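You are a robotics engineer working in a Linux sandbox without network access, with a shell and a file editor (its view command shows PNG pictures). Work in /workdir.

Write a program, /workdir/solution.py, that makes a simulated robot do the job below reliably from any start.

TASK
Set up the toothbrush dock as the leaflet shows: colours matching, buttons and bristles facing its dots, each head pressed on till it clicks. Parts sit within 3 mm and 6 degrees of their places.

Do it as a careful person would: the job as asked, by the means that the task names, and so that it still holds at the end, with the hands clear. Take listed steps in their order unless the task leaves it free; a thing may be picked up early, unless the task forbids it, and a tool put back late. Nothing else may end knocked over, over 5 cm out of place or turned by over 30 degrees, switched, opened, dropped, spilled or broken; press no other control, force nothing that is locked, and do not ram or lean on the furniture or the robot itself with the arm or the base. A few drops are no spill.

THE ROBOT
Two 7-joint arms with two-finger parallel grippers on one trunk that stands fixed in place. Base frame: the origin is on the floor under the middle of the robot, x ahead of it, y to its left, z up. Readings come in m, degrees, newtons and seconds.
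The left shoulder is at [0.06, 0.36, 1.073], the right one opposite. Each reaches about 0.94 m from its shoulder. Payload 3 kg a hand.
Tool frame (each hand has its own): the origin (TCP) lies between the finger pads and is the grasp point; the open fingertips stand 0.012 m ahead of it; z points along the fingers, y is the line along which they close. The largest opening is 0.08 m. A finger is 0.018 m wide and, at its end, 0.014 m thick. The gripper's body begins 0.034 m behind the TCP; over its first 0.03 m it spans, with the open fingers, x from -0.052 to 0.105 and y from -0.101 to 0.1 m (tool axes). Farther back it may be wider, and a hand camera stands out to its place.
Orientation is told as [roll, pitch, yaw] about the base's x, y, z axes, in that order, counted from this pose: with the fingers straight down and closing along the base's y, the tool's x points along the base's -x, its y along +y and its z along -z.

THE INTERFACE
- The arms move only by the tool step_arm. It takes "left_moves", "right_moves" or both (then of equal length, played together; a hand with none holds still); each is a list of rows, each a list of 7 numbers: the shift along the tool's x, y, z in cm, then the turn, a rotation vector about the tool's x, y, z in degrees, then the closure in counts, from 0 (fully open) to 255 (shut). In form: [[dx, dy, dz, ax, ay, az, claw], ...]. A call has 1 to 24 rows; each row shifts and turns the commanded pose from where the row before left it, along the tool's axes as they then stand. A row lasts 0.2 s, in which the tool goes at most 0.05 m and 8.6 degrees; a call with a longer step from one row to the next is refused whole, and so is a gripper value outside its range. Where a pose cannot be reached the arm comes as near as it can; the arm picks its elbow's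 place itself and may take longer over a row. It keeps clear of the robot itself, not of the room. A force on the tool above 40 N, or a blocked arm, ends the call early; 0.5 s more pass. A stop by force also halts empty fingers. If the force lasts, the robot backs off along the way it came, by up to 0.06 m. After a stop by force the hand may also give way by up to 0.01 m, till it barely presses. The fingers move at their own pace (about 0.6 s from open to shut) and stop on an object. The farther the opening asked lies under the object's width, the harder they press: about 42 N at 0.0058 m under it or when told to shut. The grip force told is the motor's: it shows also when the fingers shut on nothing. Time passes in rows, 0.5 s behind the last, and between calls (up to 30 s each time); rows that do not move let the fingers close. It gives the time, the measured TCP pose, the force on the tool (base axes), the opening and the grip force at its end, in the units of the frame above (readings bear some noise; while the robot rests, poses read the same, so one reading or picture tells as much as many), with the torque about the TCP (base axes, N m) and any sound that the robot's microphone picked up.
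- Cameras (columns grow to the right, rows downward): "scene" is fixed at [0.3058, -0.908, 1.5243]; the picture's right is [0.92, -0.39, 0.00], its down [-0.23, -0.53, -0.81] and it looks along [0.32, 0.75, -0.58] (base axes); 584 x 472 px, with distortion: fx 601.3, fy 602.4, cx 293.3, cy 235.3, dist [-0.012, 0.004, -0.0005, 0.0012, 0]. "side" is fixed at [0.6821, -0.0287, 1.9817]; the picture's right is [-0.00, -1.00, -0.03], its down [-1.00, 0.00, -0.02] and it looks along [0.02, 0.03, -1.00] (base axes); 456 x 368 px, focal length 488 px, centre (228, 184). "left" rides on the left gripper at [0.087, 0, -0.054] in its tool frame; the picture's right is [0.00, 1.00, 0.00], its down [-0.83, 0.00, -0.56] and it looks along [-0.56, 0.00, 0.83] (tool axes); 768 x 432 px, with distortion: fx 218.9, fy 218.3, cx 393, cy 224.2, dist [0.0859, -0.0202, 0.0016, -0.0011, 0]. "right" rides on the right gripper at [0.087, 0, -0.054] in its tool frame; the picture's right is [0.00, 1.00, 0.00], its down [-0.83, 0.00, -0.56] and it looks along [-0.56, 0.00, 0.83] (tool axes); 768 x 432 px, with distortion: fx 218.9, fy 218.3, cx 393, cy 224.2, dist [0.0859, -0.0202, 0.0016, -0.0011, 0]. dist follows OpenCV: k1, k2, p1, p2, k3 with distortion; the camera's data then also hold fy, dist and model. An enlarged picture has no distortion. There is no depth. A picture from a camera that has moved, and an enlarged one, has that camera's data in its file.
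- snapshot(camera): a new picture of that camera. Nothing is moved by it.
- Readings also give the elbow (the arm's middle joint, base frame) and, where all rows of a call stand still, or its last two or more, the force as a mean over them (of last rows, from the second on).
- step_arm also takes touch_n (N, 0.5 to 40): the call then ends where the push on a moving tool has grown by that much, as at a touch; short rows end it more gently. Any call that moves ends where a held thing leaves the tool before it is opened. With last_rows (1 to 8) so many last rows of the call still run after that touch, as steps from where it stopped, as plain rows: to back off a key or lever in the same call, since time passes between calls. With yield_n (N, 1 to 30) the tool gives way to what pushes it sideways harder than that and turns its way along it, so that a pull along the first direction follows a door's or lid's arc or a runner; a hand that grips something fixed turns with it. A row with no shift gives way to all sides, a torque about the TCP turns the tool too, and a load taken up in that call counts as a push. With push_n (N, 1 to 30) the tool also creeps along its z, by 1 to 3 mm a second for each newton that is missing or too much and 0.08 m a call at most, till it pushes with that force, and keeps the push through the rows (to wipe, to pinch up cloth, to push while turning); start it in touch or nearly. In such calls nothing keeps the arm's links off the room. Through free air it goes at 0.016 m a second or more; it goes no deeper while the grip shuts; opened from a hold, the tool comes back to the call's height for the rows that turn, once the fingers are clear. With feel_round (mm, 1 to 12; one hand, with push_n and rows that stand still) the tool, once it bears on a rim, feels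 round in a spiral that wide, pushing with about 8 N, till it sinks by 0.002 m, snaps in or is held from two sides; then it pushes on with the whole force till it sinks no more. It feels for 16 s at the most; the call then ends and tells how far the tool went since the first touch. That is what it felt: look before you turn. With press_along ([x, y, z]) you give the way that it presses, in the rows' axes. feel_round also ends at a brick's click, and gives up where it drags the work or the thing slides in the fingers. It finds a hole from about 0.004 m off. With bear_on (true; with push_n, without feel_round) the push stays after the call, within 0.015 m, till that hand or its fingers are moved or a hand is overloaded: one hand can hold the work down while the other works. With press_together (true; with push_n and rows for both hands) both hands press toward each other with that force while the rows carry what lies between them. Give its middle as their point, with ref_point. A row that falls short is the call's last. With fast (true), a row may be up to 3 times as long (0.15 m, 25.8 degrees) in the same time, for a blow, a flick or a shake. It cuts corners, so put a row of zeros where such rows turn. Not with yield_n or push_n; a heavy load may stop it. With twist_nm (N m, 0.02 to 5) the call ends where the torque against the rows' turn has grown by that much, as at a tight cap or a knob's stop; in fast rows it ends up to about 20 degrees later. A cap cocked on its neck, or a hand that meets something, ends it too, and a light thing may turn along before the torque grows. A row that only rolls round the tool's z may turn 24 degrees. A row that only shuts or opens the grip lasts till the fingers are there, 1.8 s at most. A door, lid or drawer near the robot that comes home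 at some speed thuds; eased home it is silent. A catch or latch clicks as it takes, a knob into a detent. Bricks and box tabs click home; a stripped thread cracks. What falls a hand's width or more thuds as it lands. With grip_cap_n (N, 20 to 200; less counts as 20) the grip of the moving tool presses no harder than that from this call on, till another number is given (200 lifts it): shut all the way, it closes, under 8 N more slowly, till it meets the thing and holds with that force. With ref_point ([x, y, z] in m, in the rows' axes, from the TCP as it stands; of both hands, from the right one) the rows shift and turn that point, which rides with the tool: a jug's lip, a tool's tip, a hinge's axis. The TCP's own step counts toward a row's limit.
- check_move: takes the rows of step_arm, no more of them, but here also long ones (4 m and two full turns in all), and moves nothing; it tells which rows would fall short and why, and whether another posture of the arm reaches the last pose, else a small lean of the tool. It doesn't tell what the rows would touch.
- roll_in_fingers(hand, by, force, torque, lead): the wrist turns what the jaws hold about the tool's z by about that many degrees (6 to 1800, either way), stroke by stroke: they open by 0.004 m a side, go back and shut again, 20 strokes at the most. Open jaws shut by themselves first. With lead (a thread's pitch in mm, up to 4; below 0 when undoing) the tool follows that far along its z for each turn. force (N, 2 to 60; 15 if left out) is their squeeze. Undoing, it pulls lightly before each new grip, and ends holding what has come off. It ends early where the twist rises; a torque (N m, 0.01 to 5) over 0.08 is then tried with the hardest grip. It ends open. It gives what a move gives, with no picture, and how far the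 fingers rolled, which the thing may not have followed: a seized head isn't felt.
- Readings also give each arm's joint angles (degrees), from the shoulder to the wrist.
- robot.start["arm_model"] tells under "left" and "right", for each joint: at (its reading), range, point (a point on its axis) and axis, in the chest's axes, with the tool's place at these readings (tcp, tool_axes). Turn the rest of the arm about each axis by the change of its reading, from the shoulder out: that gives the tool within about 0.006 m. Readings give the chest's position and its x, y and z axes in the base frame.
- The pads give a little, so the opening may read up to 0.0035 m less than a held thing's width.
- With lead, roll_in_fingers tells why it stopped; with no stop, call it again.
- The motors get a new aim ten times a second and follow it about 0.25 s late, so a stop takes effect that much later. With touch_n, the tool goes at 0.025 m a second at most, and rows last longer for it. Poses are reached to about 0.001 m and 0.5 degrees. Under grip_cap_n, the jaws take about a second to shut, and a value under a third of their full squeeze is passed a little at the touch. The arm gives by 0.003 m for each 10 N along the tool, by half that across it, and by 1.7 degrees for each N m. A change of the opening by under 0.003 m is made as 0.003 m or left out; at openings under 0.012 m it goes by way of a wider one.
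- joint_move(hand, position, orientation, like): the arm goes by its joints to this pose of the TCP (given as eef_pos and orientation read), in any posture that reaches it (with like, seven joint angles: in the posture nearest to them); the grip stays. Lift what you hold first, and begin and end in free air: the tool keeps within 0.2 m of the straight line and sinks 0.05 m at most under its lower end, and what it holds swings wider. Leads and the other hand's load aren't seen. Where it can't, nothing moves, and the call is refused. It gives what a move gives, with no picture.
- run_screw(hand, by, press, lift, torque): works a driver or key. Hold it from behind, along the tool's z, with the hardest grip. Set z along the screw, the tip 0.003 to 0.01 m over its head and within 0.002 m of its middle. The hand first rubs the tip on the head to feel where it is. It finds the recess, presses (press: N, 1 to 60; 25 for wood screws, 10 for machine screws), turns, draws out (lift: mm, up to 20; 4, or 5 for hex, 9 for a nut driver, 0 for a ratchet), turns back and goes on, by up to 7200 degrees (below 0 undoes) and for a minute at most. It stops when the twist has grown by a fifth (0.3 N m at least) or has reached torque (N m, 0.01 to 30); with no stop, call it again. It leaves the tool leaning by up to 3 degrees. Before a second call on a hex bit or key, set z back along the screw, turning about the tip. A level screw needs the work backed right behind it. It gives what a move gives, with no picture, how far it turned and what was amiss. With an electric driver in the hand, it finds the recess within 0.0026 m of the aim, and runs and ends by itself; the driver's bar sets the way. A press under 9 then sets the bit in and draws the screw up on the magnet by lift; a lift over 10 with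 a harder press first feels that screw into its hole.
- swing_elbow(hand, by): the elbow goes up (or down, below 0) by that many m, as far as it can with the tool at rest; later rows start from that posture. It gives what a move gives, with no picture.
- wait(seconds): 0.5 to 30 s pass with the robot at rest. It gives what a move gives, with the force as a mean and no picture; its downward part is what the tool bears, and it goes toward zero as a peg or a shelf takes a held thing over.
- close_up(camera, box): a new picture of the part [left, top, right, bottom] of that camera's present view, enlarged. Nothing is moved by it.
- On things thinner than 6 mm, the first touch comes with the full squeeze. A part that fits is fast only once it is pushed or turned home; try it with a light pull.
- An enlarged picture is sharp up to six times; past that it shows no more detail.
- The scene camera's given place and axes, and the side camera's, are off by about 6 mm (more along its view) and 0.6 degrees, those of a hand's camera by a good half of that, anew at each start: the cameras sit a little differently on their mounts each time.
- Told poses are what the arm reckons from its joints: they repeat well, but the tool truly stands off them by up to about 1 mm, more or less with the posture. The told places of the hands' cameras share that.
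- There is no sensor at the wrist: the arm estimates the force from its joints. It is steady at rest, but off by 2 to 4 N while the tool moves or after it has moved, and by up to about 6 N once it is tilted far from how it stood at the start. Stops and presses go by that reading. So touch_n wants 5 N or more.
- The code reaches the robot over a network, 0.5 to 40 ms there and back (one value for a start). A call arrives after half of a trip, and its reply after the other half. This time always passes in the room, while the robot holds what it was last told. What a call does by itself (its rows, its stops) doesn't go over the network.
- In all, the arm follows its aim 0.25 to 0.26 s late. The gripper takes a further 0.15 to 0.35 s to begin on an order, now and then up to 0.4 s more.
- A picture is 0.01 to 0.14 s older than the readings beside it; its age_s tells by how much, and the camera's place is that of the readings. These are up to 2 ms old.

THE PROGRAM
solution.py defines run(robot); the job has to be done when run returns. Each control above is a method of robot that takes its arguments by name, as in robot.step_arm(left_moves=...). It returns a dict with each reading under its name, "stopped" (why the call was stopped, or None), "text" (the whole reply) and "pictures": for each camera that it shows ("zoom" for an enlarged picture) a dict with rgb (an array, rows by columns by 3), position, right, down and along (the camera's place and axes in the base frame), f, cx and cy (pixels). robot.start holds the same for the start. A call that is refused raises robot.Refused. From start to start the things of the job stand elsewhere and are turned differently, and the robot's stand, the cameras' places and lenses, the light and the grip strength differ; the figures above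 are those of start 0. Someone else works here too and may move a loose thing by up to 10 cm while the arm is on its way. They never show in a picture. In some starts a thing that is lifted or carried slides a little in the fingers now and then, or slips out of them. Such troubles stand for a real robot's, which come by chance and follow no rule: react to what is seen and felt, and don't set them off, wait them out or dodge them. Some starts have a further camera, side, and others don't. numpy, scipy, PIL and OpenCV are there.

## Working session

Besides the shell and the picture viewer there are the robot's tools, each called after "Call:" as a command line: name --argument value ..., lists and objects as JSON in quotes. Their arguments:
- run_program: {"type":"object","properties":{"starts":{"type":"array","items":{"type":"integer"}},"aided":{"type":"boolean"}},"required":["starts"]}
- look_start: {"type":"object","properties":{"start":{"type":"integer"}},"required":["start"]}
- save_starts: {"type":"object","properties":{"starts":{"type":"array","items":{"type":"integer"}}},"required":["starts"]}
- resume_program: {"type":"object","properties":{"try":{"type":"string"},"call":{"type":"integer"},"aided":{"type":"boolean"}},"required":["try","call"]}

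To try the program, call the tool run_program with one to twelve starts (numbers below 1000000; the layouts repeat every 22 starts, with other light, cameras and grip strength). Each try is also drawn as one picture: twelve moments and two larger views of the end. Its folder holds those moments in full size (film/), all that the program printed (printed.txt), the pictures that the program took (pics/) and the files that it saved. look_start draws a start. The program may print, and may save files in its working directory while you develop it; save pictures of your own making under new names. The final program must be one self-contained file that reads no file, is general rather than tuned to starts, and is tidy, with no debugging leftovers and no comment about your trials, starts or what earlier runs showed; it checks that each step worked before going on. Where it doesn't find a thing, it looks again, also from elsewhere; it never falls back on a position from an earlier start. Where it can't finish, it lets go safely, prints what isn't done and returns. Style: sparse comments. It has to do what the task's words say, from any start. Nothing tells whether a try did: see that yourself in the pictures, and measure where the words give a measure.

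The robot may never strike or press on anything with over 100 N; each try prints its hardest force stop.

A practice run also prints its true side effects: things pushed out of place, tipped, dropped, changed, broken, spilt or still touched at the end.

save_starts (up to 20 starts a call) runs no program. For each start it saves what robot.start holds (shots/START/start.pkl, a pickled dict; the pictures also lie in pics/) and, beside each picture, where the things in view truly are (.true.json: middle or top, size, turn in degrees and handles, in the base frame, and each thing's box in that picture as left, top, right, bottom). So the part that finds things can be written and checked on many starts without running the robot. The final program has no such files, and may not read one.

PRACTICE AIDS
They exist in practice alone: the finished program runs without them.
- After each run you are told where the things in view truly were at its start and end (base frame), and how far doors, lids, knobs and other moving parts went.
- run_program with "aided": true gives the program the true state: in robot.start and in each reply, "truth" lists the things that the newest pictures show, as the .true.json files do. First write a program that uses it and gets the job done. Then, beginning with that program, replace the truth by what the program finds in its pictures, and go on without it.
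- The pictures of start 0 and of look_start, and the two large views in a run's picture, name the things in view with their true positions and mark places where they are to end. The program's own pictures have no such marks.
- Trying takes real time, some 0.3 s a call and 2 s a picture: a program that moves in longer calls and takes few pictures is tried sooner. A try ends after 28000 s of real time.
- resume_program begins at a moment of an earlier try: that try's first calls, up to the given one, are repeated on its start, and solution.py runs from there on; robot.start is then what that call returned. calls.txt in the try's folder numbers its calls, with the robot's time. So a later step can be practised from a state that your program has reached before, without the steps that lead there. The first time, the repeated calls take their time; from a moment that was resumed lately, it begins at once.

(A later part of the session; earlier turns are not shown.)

```bash
cd /workdir && cat src/f_job.py
```

```text
STEPS = ([("handle", hole) for hole in range(4)] + [(kind, hole) for kind in ("ring", "head") for hole in (3, 2, 1, 0)]
         + [("timer", 4)])
# Heights over the seat in millimetres: of the rim, of a free way in, and below which the part counts as in.
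ENTRIES = {"handle": (22, 0, 3), "timer": (22, 0, 3), "ring": (8, 0, 2.5), "head": (21, 12, 18)}
IN_HAND = {"handle": (1, 0.4, 0.6, 0.5, 1, 0.3), "timer": (1, 0.4, 0.6, 0.5, 1, 0.3),
           "ring": (1, 0.4, 0.1, 0.2, 0.2, 0.2), "head": (1, 0.4, 0.6, 0.7, 1.5, 3)}
# The hands' x, y, heading and tilt for each round of looking over the table.
SURVEYS = [[(0.66, 0.4, 0, -15), (0.66, 0.2, 0, -15), (0.62, 0, 0, -15),
            (0.62, -0.05, 0, -15), (0.66, -0.3, 0, -15), (0.66, -0.56, 0, -15)],
           [(0.7, 0.3, 0, -30), (0.68, 0.08, -100, -20), (0.68, -0.12, 100, -20), (0.7, -0.42, 0, -30)],
           [(0.56, 0.3, 0, 0), (0.66, 0.1, -160, -10), (0.66, -0.2, 160, -10), (0.56, -0.42, 0, 0)]]


class Job:
    def __init__(self, robot):
        self.arms = [Arm(robot, "left"), Arm(robot, "right")]
        self.scene = Scene()

    @property
    def holder(self):
        return next((arm for arm in self.arms if arm.load), None)

    def follow(self, arm, goal):
        if not arm.move(*Space(self.scene, [arm.load]).route(arm, goal)):
            raise Trouble(f"the {arm.name} hand was stopped on its way")
        if not near(arm.pose, goal, 0.004, 1.5):
            arm.aim = arm.pose
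            arm.move(goal)
        if not near(arm.pose, goal, 0.015, 5):
            arm.aim = arm.pose
            raise Trouble(f"the {arm.name} hand does not get there")

    def park(self, arm):
        if gap(arm.aim, arm.rest)[0] > 0.01:
            self.follow(arm, arm.rest)

    def travel(self, arm, goal):
        for other in self.arms:
            if other is not arm:
                self.park(other)
        self.follow(arm, goal)

    def hover(self, arm, T):
        self.travel(arm, Space(self.scene, [arm.load]).above(T, arm.body))

    def view_from(self, arm, T, points=None):
        """Looks from there, or from as near as the arm gets with ease."""
        for _ in range(20):
            if arm.strain(T) > 0.6:
                T = pose(0.01 * unit((arm.shoulder - T[:3, 3]) * (1, 1, 0))) @ T
        self.hover(arm, T)
        return arm.look(points)

    def look_round(self, places):
        views = []
        for x, y, heading, tilt in places:
            arm = self.arms[int(y < 0)]
            if arm.load is None and arm.opening < 0.08:
                self.hover(arm, raised(arm.aim, max(1.0 - arm.aim[2, 3], 0)))
                arm.grip(0.08)
            views.append(self.view_from(arm, pose((x, y, 1.07), hand_axes(heading, tilt))))
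        return views

    def calibrate(self, arm):
        dock, views = self.scene.dock.pose, []
        place = (min(dock[0, 3] - 0.07, 0.66), dock[1, 3] + 0.04 * arm.side, dock[2, 3] + 0.18)
        for heading, tilt in ((0, -20), (0, 25), (-120 * arm.side, 0), (45 * arm.side, 0)):
            views.append(self.view_from(arm, pose(place, hand_axes(heading, tilt)), self.scene.dock.points))
        for spread in ((5, 5, 4, 0.5, 0.5, 1.5), (1, 1, 1, 0.3, 0.3, 0.5)):
            fits = [Fit(DOCK_FACE, dock, [view], spread) for view in views]
            dock, misfit = calibrate(arm, fits, dock)
        if misfit > 0.8 or min(fit.support for fit in fits) < 0.45:
            arm.mount = np.zeros(6)
            raise Trouble("the views of the dock do not agree")
        self.scene.dock.pose, arm.table = dock, dock[2, 3] - DOCK_HEIGHT

    def survey(self):
        """Finds all things anew, from further places as long as some are missing."""
        scene, views = self.scene, []
        carried = [arm.load for arm in self.arms]
        for places, least in zip(SURVEYS, (0.52, 0.48, 0.4)):
            views += self.look_round(places)
            for arm in self.arms:
                scene.balance(arm, views)
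            try:
                scene.read_dock(views)
                for arm in self.arms[::-1]:
                    if arm.table is None:
                        self.calibrate(arm)
                scene.table = np.mean([arm.table for arm in self.arms])
                for arm in self.arms:
                    arm.mount[:3] += (arm.table - scene.table) * arm.camera[2, :3]
                    arm.table = scene.table
                scene.dock.pose[2, 3] = scene.table + DOCK_HEIGHT
                scene.read_table(views)
            except Trouble:
                if places is SURVEYS[-1]:
                    raise
                continue
            scene.read_parts(views, least, carried)
            if all(part.pose is not None for part in scene.parts):
                return

    def locate(self, arm, part):
        """Takes a close look at a part that should lie below the hand."""
        view = arm.look(part.points)
        if part.kind == "dock":
            fit = self.scene.fit_dock(part.pose, [view], 3)
        else:
            fit = self.scene.fit(part, part.pose, [view], 2.5, 0.7)
        if fit.quality < 0.45:
            part.not_at.append(part.middle)
            raise Trouble(f"the {part} is not where it was")
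        part.adopt(fit)

    def pick(self, part, goals):
        """Takes the part in a way that suits one of the goals and gives that choice, or None if there is no way."""
        for looks in range(6):
            choice = choose(self.scene, self.arms, part, goals)
            if choice is None:
                return None
            arm, take = choice.arm, choice.start @ choice.grasp.hand
            if looks and near(level_with(take, arm.aim), arm.aim, 0.012, 25) and (part.front_known or not part.upright):
                break
            self.hover(arm, take)
            arm.grip(choice.grasp.opening)
            self.locate(arm, part)
            if not part.front_known and part.upright:
                part.pose = part.pose @ pose(axes=turn(Z, 110))
        else:
            raise Trouble(f"no clear view of the {part}")
        part.pose = choice.start
        if arm.opening != choice.grasp.opening:
            arm.grip(choice.grasp.opening)
        arm.reach(level_with(take, arm.pose))
        arm.lower(raised(take, 0.012))
        if arm.lower(take) < 2.5 * MM:
            arm.grip(0)
            if -4.5 * MM < arm.width - choice.grasp.width < 3 * MM:
                arm.load, arm.held, part.hole = part, inverse(arm.pose) @ part.pose, None
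                arm.held[1, 3] -= apply(arm.held, choice.grasp.hand[:3, 3])[1]
                arm.gripped = arm.held
                arm.move(raised(arm.aim, 0.024), step=0.008)
                return choice
            arm.grip(choice.grasp.opening)
        part.failed_grasps.append(take)
        raise Trouble(f"the {part} was not gripped")

    def fit_load(self, arm, view):
        """Finds how the part sits in the fingers, also after it has slid."""
        part, T = arm.load, view.hand @ arm.gripped
        screens = self.scene.screens(part, T)
        best = Fit(part.shape, T, [view], IN_HAND[part.kind], part.hue, view.hand, screens)
        if best.quality < 0.7:
            guesses = [pose(-slide * MM * T[:3, 2]) @ view.hand @ pose(axes=turn(Y, pivot)) @ arm.gripped
                       for slide in (0, 5, 10, 16, 23, -5) for pivot in (0, 9, -9)]
            fits = [Fit(part.shape, S, [view], (2.5, 0.6, 2.5, 1, 4, 5), part.hue, view.hand, screens) for S in guesses]
            slid = max(fits, key=lambda fit: fit.quality)
            if slid.quality > best.quality + 0.13:
                best, arm.gripped = slid, inverse(view.hand) @ slid.pose
        if best.quality < 0.35:
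            raise Trouble(f"the {part} cannot be made out in the fingers")
        part.pose = with_front(part, best).pose
        arm.held = inverse(view.hand) @ part.pose

    def fit_seat(self, kind, hole, view):
        scene = self.scene
        if kind in SEAT_HEIGHTS:
            handle = scene.occupant("handle", hole)
            screens = scene.screens(handle, handle.pose)
            fit = Fit(handle.shape, handle.pose, [view], (1.5, 1.5, 0.01, 0.01, 0.01, 0.01), handle.hue, None, screens)
            if fit.quality < 0.4:
                raise Trouble(f"the {handle} is not where it was")
            handle.pose = fit.pose
        else:
            fit = scene.fit_dock(scene.dock.pose, [view], 1.5)
            if fit.support < 0.45:
                raise Trouble("the dock is not where it was")
            scene.move_dock(fit.pose)

    def look_at_seat(self, arm, part, hole):
        wide, deep = (0.012, 0.025) if part.kind in SEAT_HEIGHTS else (0.04, 0)
        around = apply(self.scene.seat(part.kind, hole), box((-wide, wide), (-wide, wide), (-deep, 0.025)))
        return arm.look(np.vstack([part.points, around]))

    def press(self, arm):
        """Pushes the held head down in small steps until it clicks."""
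        unloaded, start, clicked = arm.force[2], arm.pose[2, 3], False
        while not clicked and arm.force[2] - unloaded < 32 and start - arm.aim[2, 3] < 0.055:
            went = arm.move(raised(arm.aim, -2.5 * MM))
            clicked = "snap" in arm.heard or "click" in arm.heard
            if not went:
                break
        arm.move(level_with(arm.aim, arm.pose))
        return clicked

    def release(self, arm, opening):
        arm.load = None
        arm.grip(opening)
        self.hover(arm, arm.aim)

    def insert(self, arm, hole, choice):
        scene, part = self.scene, arm.load
        rim, free, inside = np.array(ENTRIES[part.kind]) * MM
        spin = pose(axes=scene.seat(part.kind, hole)[:3, :3].T @ choice.goal[:3, :3])

        def target(height):
            return raised(scene.seat(part.kind, hole) @ spin, height) @ inverse(arm.held)

        def line_up():
            view = self.look_at_seat(arm, part, hole)
            self.fit_load(arm, view)
            self.fit_seat(part.kind, hole, view)
            room = Space(scene, [part, *scene.hosts(part.pose)]).crowding(target(0), arm.width, arm.width + 3 * MM)
            if np.isinf(room + arm.strain(target(0))):
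                raise Trouble(f"the {part} sits badly in the fingers")

        self.hover(arm, target(0))
        line_up()
        arm.reach(level_with(target(0), arm.pose))
        for shift in ((0, 0), (0, 0), (1, 0), (-1, 0), (0, 1), (0, -1), (2, 0), (-2, 0)):
            if arm.lower(target(rim + 5 * MM)) > 3 * MM:
                raise Trouble(f"the {part} met something on its way down")
            line_up()
            aside = pose(np.r_[1.2 * MM * arm.pose[:2, :2] @ shift, 0])
            arm.reach(aside @ target(rim + 3 * MM))
            height = free + arm.lower(aside @ target(free), 6)
            if height < inside and (part.kind != "head" or self.press(arm)):
                break
            if abs(height - rim) < 4 * MM:
                # A touch on the rim tells the part's true height in the fingers.
                arm.gripped = arm.held = inverse(arm.pose) @ raised(part.pose, rim - height)
            arm.move(raised(arm.aim, max(target(rim + 6 * MM)[2, 3] - arm.pose[2, 3], 0)), step=0.006)
        else:
            raise Trouble(f"the {part} does not go in")
        self.release(arm, choice.grasp.opening)
        self.verify(arm, part, hole)

    def verify(self, arm, part, hole):
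        """Looks whether a part that was let go sits as it should."""
        scene = self.scene
        part.pose = scene.seat(part.kind, hole)
        for _ in range(2):
            view = self.look_at_seat(arm, part, hole)
            self.fit_seat(part.kind, hole, view)
            seat = scene.seat(part.kind, hole)
            seated, high = (scene.fit(part, raised(seat, up), [view], 0.7, 1) for up in (0, 8 * MM))
            fit = high if high.quality > seated.quality + 0.08 else seated
            if fit.front_known:
                break
            self.hover(arm, seat @ pose(0.15 * Z, hand_axes(180)))
        part.pose, part.front_known = fit.pose, fit.front_known
        facing = part.kind != "handle" or (fit.front_known and angle(fit.pose[:3, 0], seat[:3, 0]) < 3.5)
        if fit.quality < 0.35 or gap(fit.pose, seat)[0] > 2.8 * MM or not facing:
            raise Trouble(f"the {part} does not sit right")
        part.hole, part.pose = hole, pose((*fit.pose[:2, 3], seat[2, 3]), seat[:3, :3])

    def put_down(self, arm, goals):
        """Stands the held part on the best of these poses."""
        part = arm.load
        grasp = Grasp(0, inverse(arm.held), arm.width, arm.width + 0.014)
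        costs = Space(self.scene, [part]).costs([arm], part, goals, grasp, True)[0] + np.arange(len(goals)) / 30
        goal = goals[costs.argmin()]
        if np.isinf(costs.min()):
            level = pose(goal[:3, 3], hand_axes(arm.twist(goal)[1])) @ arm.held
            goal = raised(level, goal[2, 3] - apply(level, part.shape.cloud)[:, 2].min())
        self.hover(arm, goal @ grasp.hand)
        if part.kind != "dock":
            with contextlib.suppress(Trouble):
                self.fit_load(arm, arm.look(part.points))
        target = goal @ inverse(arm.held)
        arm.reach(level_with(target, arm.pose))
        if arm.lower(raised(target, -0.001), 15 if part.kind == "dock" else 5) > 0.008:
            raise Trouble(f"something is in the way of the {part}")
        self.release(arm, grasp.opening if part.kind != "dock" else GRIPS["dock"][2] * MM)
        part.pose = goal
        self.locate(arm, part)

    def set_aside(self, part):
        goals = free_places(self.scene, self.arms, part)
        choice = self.pick(part, goals)
        if choice:
            self.put_down(choice.arm, [choice.goal] + goals)
        return choice

    def make_way(self, part, goals):
        """Stands the part up where both arms reach it, or else moves a neighbour off."""
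        scene = self.scene
        near = [p for p in scene.parts if p is not part and p.hole is None and p.pose is not None]
        near = sorted(near, key=lambda p: np.linalg.norm(p.middle - part.middle))[:4]
        for group in [*itertools.combinations(near, 1), *itertools.combinations(near, 2)] if part.upright else ():
            if choose(scene, self.arms, part, goals, group) and self.set_aside(group[0]):
                return
        if not any(self.set_aside(p) for p in [part, *near[:1]]):
            raise Trouble(f"there is no way to take the {part}")

    def place_dock(self):
        scene = self.scene
        goals = dock_places(scene, self.arms)
        if not goals or any(near(scene.dock.pose, T, 0.015, 10) for T in goals[:5]):
            return
        choice = self.pick(scene.dock, goals[:1]) or self.pick(scene.dock, goals)
        if choice:
            self.put_down(choice.arm, [choice.goal])

    def install(self, kind, hole):
        scene = self.scene
        for _ in range(4):
            parts = [p for p in scene.parts if p.kind == kind and p.hole is None and p.pose is not None
                     and (p.colour is None or p.colour == scene.colours[hole])]
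            if not parts:
                raise Trouble(f"a {kind} is missing")
            seat = scene.seat(kind, hole)
            goals = spun(seat) if kind in ("ring", "timer") else [seat]
            for part in sorted(parts, key=lambda p: (not p.upright, np.linalg.norm(p.middle - seat[:3, 3]))):
                choice = self.pick(part, goals) if part.front_known or part.upright else None
                if choice:
                    return self.insert(choice.arm, hole, choice)
            self.make_way(part, goals)
        raise Trouble(f"no {kind} can be brought to its place")

    def empty_hands(self):
        arm = self.holder
        if arm and arm.load.kind == "dock":
            self.put_down(arm, dock_places(self.scene, self.arms))
        elif arm:
            self.put_down(arm, free_places(self.scene, self.arms, arm.load))

    def persist(self, step, *arguments):
        """Runs a step; after trouble it looks over the table again and repeats the step."""
        for attempt in range(7):
            try:
                if attempt:
                    if self.holder is None or self.holder.load.kind != "dock":
                        self.survey()
                    self.empty_hands()
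                return step(*arguments)
            except Trouble as trouble:
                print(f"Trouble: {trouble}.")
        raise Trouble("giving up")

    def undone(self):
        return [(kind, hole) for kind, hole in STEPS if not self.scene.occupant(kind, hole)]

    def work(self):
        for arm in self.arms:
            x, y, z = arm.aim[:3, 3]
            arm.move(pose((x, np.clip(y, -0.45, 0.45), z), arm.aim[:3, :3]))
        self.persist(self.survey)
        self.persist(self.place_dock)
        for kind, hole in STEPS:
            self.persist(self.install, kind, hole)

    def withdraw(self):
        with contextlib.suppress(Trouble):
            self.empty_hands()
        for arm in self.arms:
            with contextlib.suppress(Trouble):
                self.park(arm)


def run(robot):
    job = Job(robot)
    with contextlib.suppress(Trouble):
        job.work()
    job.withdraw()
    missing = ", ".join(f"{kind} at hole {hole + 1}" for kind, hole in job.undone())
    print(f"Not done: {missing}." if missing else "The dock is set up.")
```

```bash
cd /workdir && cat src/b_shapes.py src/c_vision.py
```

```text
class Shape:
    """Convex solids, each given by its corners in millimetres. That share of the tinted ones shows their colour."""

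    def __init__(self, spacing, plain=(), tinted=(), share=0.7, edges_within=None):
        self.share, self.planes, lines, skin = share, [], [], []
        chance = np.random.default_rng(0)
        for index, corners in enumerate([*plain, *tinted]):
            hull = ConvexHull(np.asarray(corners, float) * MM)
            self.planes.append(np.unique(hull.equations.round(7), axis=0))
            for face, (triangle, neighbours) in enumerate(zip(hull.points[hull.simplices], hull.neighbors)):
                normal = hull.equations[face, :3]
                for k, other in enumerate(neighbours):
                    a, b, beyond = triangle[k - 1], triangle[k - 2], hull.equations[other, :3]
                    n = int(np.linalg.norm(b - a) / (spacing * MM) + chance.random())
                    if other > face and normal @ beyond < 0.99999:
                        lines += [np.r_[a + (b - a) * (i + 0.5) / n, unit(b - a), normal, beyond] for i in range(n)]
                area = np.linalg.norm(np.cross(triangle[1] - triangle[0], triangle[2] - triangle[0])) / 2
                n = int(area / (1.5 * spacing * MM) ** 2 + chance.random())
                skin += [np.r_[w @ triangle, normal, index >= len(plain)] for w in chance.dirichlet([1, 1, 1], n)]
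        self.lines, self.skin = np.array(lines), np.array(skin)
        self.tint = self.skin[self.skin[:, 6] > 0, :6]
        points = np.vstack([self.lines[:, :3], self.skin[:, :3]])
        self.cloud = points[np.unique(np.round(points / (1.2 * spacing * MM)), axis=0, return_index=True)[1]]
        self.low, self.high = points.min(0), points.max(0)
        self.middle, self.size = (self.low + self.high) / 2, np.linalg.norm(self.high - self.low)
        if edges_within:
            low, high = np.array(edges_within).T * MM
            self.lines = self.lines[((self.lines[:, :3] > low) & (self.lines[:, :3] < high)).all(1)]

    def hides(self, points, eye):
        hidden = np.zeros(len(points), bool)
        for planes in self.planes:
            start = points @ planes[:, :3].T + planes[:, 3] + 0.03 * MM
            slope = (eye - points) @ planes[:, :3].T
            crossing = -start / np.where(np.abs(slope) < 1e-12, 1e-12, slope)
            enters = np.where(slope < 0, crossing, 0).max(1).clip(0)
            hidden |= enters < np.where(slope >= 0, crossing, 1).min(1)
        return hidden

    def outline(self, eye):
        """Points and directions of the contours and creases that show from the eye."""
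        ray = eye - self.lines[:, :3]
        a, b = self.lines[:, 6:9], self.lines[:, 9:]
        front_a, front_b = (ray * a).sum(1) > 0, (ray * b).sum(1) > 0
        lines = self.lines[(front_a != front_b) | (front_a & ((a * b).sum(1) < 0.5))]
        return lines[~self.hides(lines[:, :3], eye), :6]

    def patches(self, eye):
        facing = self.tint[(unit(eye - self.tint[:, :3]) * self.tint[:, 3:]).sum(1) > 0.3, :3]
        return facing[~self.hides(facing, eye)]


def turned(*profile, at=(0, 0), sides=32):
    spokes = np.arange(sides) * 2 * np.pi / sides
    return [(at[0] + r * np.cos(a), at[1] + r * np.sin(a), z) for z, r in profile for a in spokes]


def box(xs, ys, zs):
    return list(itertools.product(xs, ys, zs))


def slab(half_x, half_y, radius, zs):
    return [p for x, y, _ in box((radius - half_x, half_x - radius), (radius - half_y, half_y - radius), (0,))
            for p in turned((zs[0], radius), (zs[1], radius), at=(x, y), sides=16)]


def plate(xs, *half_outline):
    return [(x, side * y, z) for x in xs for side in (1, -1) for y, z in half_outline]


HOLE_PITCH, HOLE_DEPTH, DOCK_HEIGHT, DOT_AHEAD = 48 * MM, 22 * MM, 30 * MM, 31 * MM
TRAY_FLOOR, TRAY_HALF = 6 * MM, np.array([135, 115]) * MM

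DOCK_MARKS = ([turned((-1, 13.55), (0.05, 13.55), at=(0, 48 * k)) for k in range(-2, 3)]
              + [turned((-1, 7.25), (0.05, 7.25), at=(31, 48 * k)) for k in range(-2, 2)])
DOCK = Shape(4, [[(x + 6, y, z) for x, y, z in slab(42, 125, 16, (-30, 0))], *DOCK_MARKS])
DOCK_FACE = Shape(3, [slab(60, 140, 5, (-2, 0)), *DOCK_MARKS], edges_within=[(-50, 50), (-120, 120), (-1, 1)])
TRAY_RIM = Shape(4, [slab(135, 115, 12, (14, 16))])
TRAY_WALLS = Shape(3, [box((-130, 130), (y - 2, y + 2), (0, 18)) for y in (-113, 113)]
                   + [box((x - 2, x + 2), (-110, 110), (0, 18)) for x in (-133, 133)])
TUB = Shape(6, [slab(150, 94, 20, (0, 90))], edges_within=[(-160, -80), (-100, 100), (80, 100)])
LEAFLET = Shape(12, [[(x + 0.45 * z, y, z) for x, y, z in box((0, 3), (-300, 300), (0, 290))]])
CUP = Shape(4, [turned((0, 17.5), (20, 17.5), sides=16)])
PEG = Shape(3, [turned((0, 5.5), (7, 5.5), sides=8)])

HANDLE_BODY = turned((0, 11.8), (1.5, 13), (74, 13), (100, 12), (118, 10.6))
BODY = Shape(6, [HANDLE_BODY])
BUTTON = Shape(0.6, [[(x, y, 79.6 + z) for y, z, _ in turned((0, 5.05), sides=24)
                      for x in (13 - 0.06 * z, np.sqrt((12.95 - z / 26) ** 2 - y * y))]])
SHAPES = {
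    "dock": DOCK,
    "handle": Shape(2, [turned((117, 6), (126, 6)), turned((125, 2), (146, 2), (147, 1.4), sides=16),
                        turned((28.9, 13.1), (30.1, 13.1))], [HANDLE_BODY]),
    "ring": Shape(0.8, [turned((-0.05, 7.4), (8.1, 7.4)), turned((-0.05, 9.55), (8.05, 9.55))],
                  [turned((0, 9.55), (0.7, 10.25), (7.3, 10.25), (8, 9.55))]),
    "head": Shape(1.2, [turned((0, 7.9), (13.6, 7.7), (46, 3.2)), turned((38, 4.25), (63, 3.05)),
                        plate((-2.2, 2), (2, 60.1), (5.7, 66), (5.7, 80.9), (2.8, 85.5)),
                        plate((1, 11.2), (3.2, 65.4), (4.5, 66.7), (4.5, 81.5), (3.2, 82.8))],
                  [plate((1, 11.25), (4.55, 71.3), (4.55, 80.2))], 0.4),
    "timer": Shape(2, [turned((11, 12.5), (79, 12.5))],
                   [turned((0, 11.5), (1.5, 13), (12, 13)), turned((78, 13), (88.5, 13), (90, 11.5))], 0.4),
}
FINGER = np.array([[(-9, 9), (0, 14), (-7.5, 12)], [(-10, 10), (0, 20), (-20, -7.5)], [(-11, 11), (0, 26), (-34, -20)]])
PALM = np.array([[(-21, 21), (-103, 103), (-60, -34)], [(-25, 25), (-103, 103), (-114, -60)],
                 [(-56, -21), (-17, 17), (-84, -46)], [(76, 113), (-13, 13), (-85, -51)],
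                 [(21, 85), (-13, 13), (-100, -74)], [(-45, 45), (-45, 95), (-260, -114)]])


def hand_boxes(opening):
    """Boxes as (box, axis, low or high) in the tool's frame; the six finger boxes come first."""
    finger = FINGER * MM + np.array([0, opening / 2, 0])[:, None]
    other = finger.copy()
    other[:, 1] = -finger[:, 1, ::-1]
    return np.concatenate([finger, other, PALM * MM])


HAND = Shape(5, [box(*sides / MM) for sides in hand_boxes(0.038)])


class View:
    """An enlarged picture of a hand's camera, with the hand as it then stood."""

    def __init__(self, arm, picture):
        self.arm, self.opening = arm, arm.width
        self.rgb = picture["rgb"].astype(np.float32)
        self.focal, self.centre = picture["f"], np.array([picture["cx"], picture["cy"]])
        self.limit = np.array(self.rgb.shape[1::-1]) - 1
        self.told = told_camera(picture)
        self.hand = self.told @ inverse(arm.camera)
        self.maps = {}

    @property
    def camera(self):
        return self.told @ pose(self.arm.mount[:3], turn(self.arm.mount[3:], 1))

    def project(self, points):
        local = apply(inverse(self.camera), points)
        return local[..., :2] / np.maximum(local[..., 2:], 1e-3) * self.focal + self.centre

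    def at_height(self, pixel, z):
        camera = self.camera
        ray = camera[:3, :3] @ np.r_[(pixel - self.centre) / self.focal, 1]
        return camera[:3, 3] + ray * (z - camera[2, 3]) / min(ray[2], -1e-3)

    def shows(self, points):
        """Which points lie in the picture and not behind a finger."""
        pixels = self.project(points)
        if "free" not in self.maps:
            free = np.ones(self.rgb.shape[:2], np.uint8)
            for sides in hand_boxes(self.opening)[:6]:
                corners = self.project(apply(self.hand, box(*(sides + [-MM, MM]))))
                cv2.fillConvexPoly(free, cv2.convexHull(corners.astype(np.int32)), 0)
            self.maps["free"] = free
        return (pixels > 4).all(-1) & (pixels < self.limit - 4).all(-1) & (self.pick(self.maps["free"], pixels) > 0)

    def pick(self, image, pixels):
        cell = np.clip(pixels + 0.5, 0, self.limit).astype(int)
        return image[cell[..., 1], cell[..., 0]]

    def sample(self, pixels):
        return cv2.remap(self.rgb, pixels.astype(np.float32), None, cv2.INTER_LINEAR, borderMode=cv2.BORDER_REPLICATE)

    def edges(self, blur):
        if ("edges", blur) not in self.maps:
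            if "edges" not in self.maps:
                self.maps["edges"] = edge_map(self.rgb)
            self.maps["edges", blur] = cv2.GaussianBlur(self.maps["edges"], None, blur) * (1 + blur / 3)
        return self.maps["edges", blur]

    def tint(self, hue, blur=0):
        """How surely each pixel has the hue."""
        if ("tint", hue, blur) not in self.maps:
            if blur:
                found = cv2.GaussianBlur(self.tint(hue), None, blur)
            else:
                balanced = cv2.GaussianBlur(self.rgb, None, 0.7) * self.arm.gains
                h, s, v = cv2.split(cv2.cvtColor(balanced, cv2.COLOR_RGB2HSV))
                least = float(np.interp(hue, [22, 45, 110, 190, 230, 320], [0.36, 0.25, 0.2, 0.36, 0.33, 0.12]))
                found = (np.clip((19 - np.abs(wrap(h - hue))) / 6, 0, 1) * np.clip(2.5 * s / least - 2, 0, 1)
                         * np.clip((s * v - 7) / 8, 0, 1))
            self.maps["tint", hue, blur] = found
        return self.maps["tint", hue, blur]


def best_views(views, place):
    showing = [view for view in views if view.shows(place[None])[0]]
    return sorted(showing, key=lambda view: np.linalg.norm(view.camera[:3, 3] - place) / view.focal)[:3]


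def edge_map(rgb):
    """Edges as vectors at twice their normal's angle, of a length that levels off at 1."""
    level = np.log(cv2.GaussianBlur(rgb, None, 0.9) + 25)
    gx, gy = (cv2.Sobel(level, -1, dx, 1 - dx, scale=1 / 8) for dx in (1, 0))
    xx, yy, xy = (gx * gx).sum(2), (gy * gy).sum(2), (gx * gy).sum(2)
    return np.dstack([xx - yy, 2 * xy]) / (xx + yy + 0.002)[..., None]


def doubled(normals):
    return np.c_[normals[:, 0] ** 2 - normals[:, 1] ** 2, 2 * normals[:, 0] * normals[:, 1]]


class Sighting:
    """What a view should show of a shape, and how that moves when the frame moves."""

    def __init__(self, view, shape, T, frame, screens):
        self.view, eye = view, view.camera[:3, 3]
        lines, patches = (f(apply(inverse(T), eye)) for f in (shape.outline, shape.patches))
        points = apply(T, np.vstack([lines[:, :3], patches]))
        seen = view.shows(points)
        for screen, S in screens:
            seen[seen] = ~screen.hides(apply(inverse(S), points[seen]), apply(inverse(S), eye))
        lines, points = lines[seen[:len(lines)]], points[seen]
        self.count, self.local, self.pixels = len(lines), lines[:, :3], view.project(points)
        along = unit(view.project(points[:self.count] + 1e-4 * lines[:, 3:] @ T[:3, :3].T) - self.pixels[:self.count])
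        self.normals = along[:, ::-1] * [-1, 1]
        moves = [*frame[:3, :3].T, *(np.radians(np.cross(axis, points - frame[:3, 3])) for axis in frame[:3, :3].T)]
        self.motion = np.stack([view.project(points + 1e-5 * m) - self.pixels for m in moves], -1) / 1e-5
        self.across = np.einsum("ni,nij->nj", self.normals, self.motion[:self.count])
        self.scale = view.focal * MM / np.linalg.norm(apply(T, shape.middle) - eye)

    def scores(self, steps, hue, blur):
        pixels = self.pixels + np.einsum("nij,sj->sni", self.motion, steps, optimize=True)
        score = (self.view.pick(self.view.edges(blur), pixels[:, :self.count]) * doubled(self.normals)).sum(2).mean(1)
        if hue is not None and len(self.pixels) > self.count:
            score += self.view.pick(self.view.tint(hue, blur), pixels[:, self.count:]).mean(1)
        return score

    def offsets(self, reach):
        """Pixels from each contour point to the best edge across it, and whether there is one."""
        s = np.arange(-np.ceil(reach) - 2, np.ceil(reach) + 2.1, 0.5)
        level = np.log(self.view.sample(self.pixels[:self.count, None] + s[:, None] * self.normals[:, None]) + 25)
        slope = np.linalg.norm(gaussian_filter1d(level, 1.6, axis=1, order=1), axis=2) * 2
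        a, b, c = slope[:, :-2], slope[:, 1:-1], slope[:, 2:]
        worth = np.where((b > a) & (b >= c) & (b > 0.02), np.sqrt(b), 0) * np.exp(-(s[1:-1] / reach) ** 2)
        best = np.arange(self.count), worth.argmax(1)
        fraction = (a - c)[best] / np.minimum((a - 2 * b + c)[best], -1e-9) / 4
        return s[1:-1][best[1]] + fraction, worth[best] > 0


def nudge(frame, step):
    return frame @ pose(step[:3], turn(step[3:], 1)) @ inverse(frame)


class Fit:
    """Lays a shape onto views. The spread (mm, degrees) is about the frame's axes."""

    def __init__(self, shape, T, views, spread, hue=None, frame=None, screens=()):
        self.shape, self.views, self.hue, self.screens = shape, views, hue, screens
        self.start, self.frame = T, T if frame is None else frame
        self.spread = np.array(spread, float) * [MM, MM, MM, 1, 1, 1]
        self.step = np.zeros(6)
        self.support = self.colour = 0.0
        self.front_known = True
        self.matches = []
        if self.search():
            self.refine()

    @property
    def pose(self):
        return nudge(self.frame, self.step) @ self.start

    @property
    def middle(self):
        return apply(self.pose, self.shape.middle)

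    @property
    def quality(self):
        return self.support * (1 if self.hue is None else min(1.0, self.colour / self.shape.share))

    def sightings(self):
        frame = nudge(self.frame, self.step) @ self.frame
        found = [Sighting(view, self.shape, self.pose, frame, self.screens) for view in self.views]
        return [s for s in found if s.count >= 12]

    def search(self):
        chance = np.random.default_rng(0)
        scatter = np.diag(self.spread)
        for _ in range(3):
            sightings = self.sightings()
            if not sightings:
                return False
            shift = np.zeros(6)
            for _ in range(2):
                steps = shift + np.vstack([np.zeros(6), chance.normal(size=(300, 6))]) @ scatter.T
                score = -0.01 * (((self.step + steps) / self.spread) ** 2).sum(1)
                for s in sightings:
                    blur = np.sqrt(((s.across @ scatter) ** 2).sum(1).mean()) / 4
                    score += s.scores(steps, self.hue, 2 ** int(np.clip(np.log2(blur + 1), 0, 4))) / len(sightings)
                best = steps[np.argsort(-score)[:20]]
                shift = best[:5].mean(0)
                scatter = np.linalg.cholesky((best - shift).T @ (best - shift) / 20 + 0.15 * scatter @ scatter.T)
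            self.step += shift
        return True

    def refine(self):
        for width in (0.8, 0.5, 0.3, 0.3):
            sightings = self.sightings()
            if not sightings:
                return
            reach = [max(width * s.scale, 4 * width) for s in sightings]
            found = [s.offsets(r) for s, r in zip(sightings, reach)]
            J = np.vstack([s.across / r for s, r in zip(sightings, reach)])
            wanted = np.concatenate([f[0] / r for f, r in zip(found, reach)])
            valid = np.concatenate([f[1] for f in found])
            shift, prior = np.zeros(6), np.diag(self.spread ** -2)
            for _ in range(4):
                weight = 0.5 * valid / (1 + (2 * (wanted - J @ shift)) ** 2) ** 2
                shift = np.linalg.solve((J.T * weight) @ J + prior, (J.T * weight) @ wanted - prior @ self.step)
            self.step += shift
        good = [ok & (np.abs(offset - s.across @ shift) < r) for s, r, (offset, ok) in zip(sightings, reach, found)]
        self.matches = [(s.view, s.local[g], (s.pixels[:s.count] + offset[:, None] * s.normals)[g], s.normals[g])
                        for s, g, (offset, _) in zip(sightings, good, found)]
        aligned = [(s.view.pick(s.view.edges(1), s.pixels[:s.count]) * doubled(s.normals)).sum(1) > 0.1 for s in sightings]
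        self.support = float((np.concatenate(good) & np.concatenate(aligned)).mean())
        if self.hue is not None:
            tint = np.concatenate([s.view.pick(s.view.tint(self.hue), s.pixels[s.count:]) for s in sightings])
            self.colour = float(tint.mean()) if len(tint) else self.shape.share


class Plan:
    """The edges of several views, laid out on a level plane over the work area."""
    CELL, CORNER, SIZE = 2 * MM, np.array([0.4, -0.85]), (750, 350)

    def __init__(self, views, z):
        self.z = z
        cells = np.stack(np.meshgrid(np.arange(self.SIZE[0]), np.arange(self.SIZE[1]))[::-1], -1)
        points = np.dstack([self.CORNER + self.CELL * cells, np.full(cells.shape[:2], z)])
        total, count = 0, 0
        for view in views:
            seen = cv2.erode(view.shows(points).astype(np.float32), np.ones((5, 5)))[..., None]
            total, count = total + seen * edge_map(view.sample(view.project(points))), count + seen
        self.edges = np.float32(total / np.maximum(count, 1))

    def search(self, shape, height, headings):
        """Scores and poses of the places where the shape's edges at that height fit, best first."""
        lines = shape.outline(100 * Z)
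        lines = lines[np.abs(lines[:, 2] - height) < MM]
        half = int(np.abs(np.hypot(lines[:, 0], lines[:, 1])).max() / self.CELL) + 2
        padded = cv2.copyMakeBorder(self.edges, half, half, half, half, cv2.BORDER_CONSTANT)
        best, facing = np.full(self.edges.shape[:2], -1.0), np.zeros(self.edges.shape[:2])
        for heading in headings:
            R = turn(Z, heading)
            cells = np.round(lines[:, :3] @ R.T / self.CELL).astype(int) + half
            template = np.zeros((2 * half + 1, 2 * half + 1, 2), np.float32)
            np.add.at(template, (cells[:, 0], cells[:, 1]), doubled((lines[:, 3:] @ R.T)[:, :2] * [-1, 1]) / len(lines))
            score = cv2.matchTemplate(padded, template, cv2.TM_CCORR)
            facing[score > best] = heading
            best = np.maximum(best, score)
        while True:
            cell = np.unravel_index(best.argmax(), best.shape)
            yield best[cell], pose([*(self.CORNER + self.CELL * np.array(cell)), self.z - height], turn(Z, facing[cell]))
            cv2.circle(best, (int(cell[1]), int(cell[0])), 10, -1.0, -1)


def calibrate(arm, fits, dock):
    """Finds how the camera sits on the hand from views of the dock. Gives the dock's pose and the misfit in pixels."""
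    matches = [match for fit in fits for match in fit.matches]
    spread = np.array([4 * MM] * 3 + [0.35] * 3)

    def placed(x):
        return dock @ pose(x[6:9] * MM, turn(Z, x[9]))

    def misses(x):
        arm.mount = x[:6] * spread
        return np.concatenate([x[:6]] + [((view.project(apply(placed(x), local)) - pixels) * normals).sum(1)
                                         for view, local, pixels, normals in matches])

    best = least_squares(misses, np.zeros(10), loss="soft_l1").x
    return placed(best), float(np.abs(misses(best)).mean())
```

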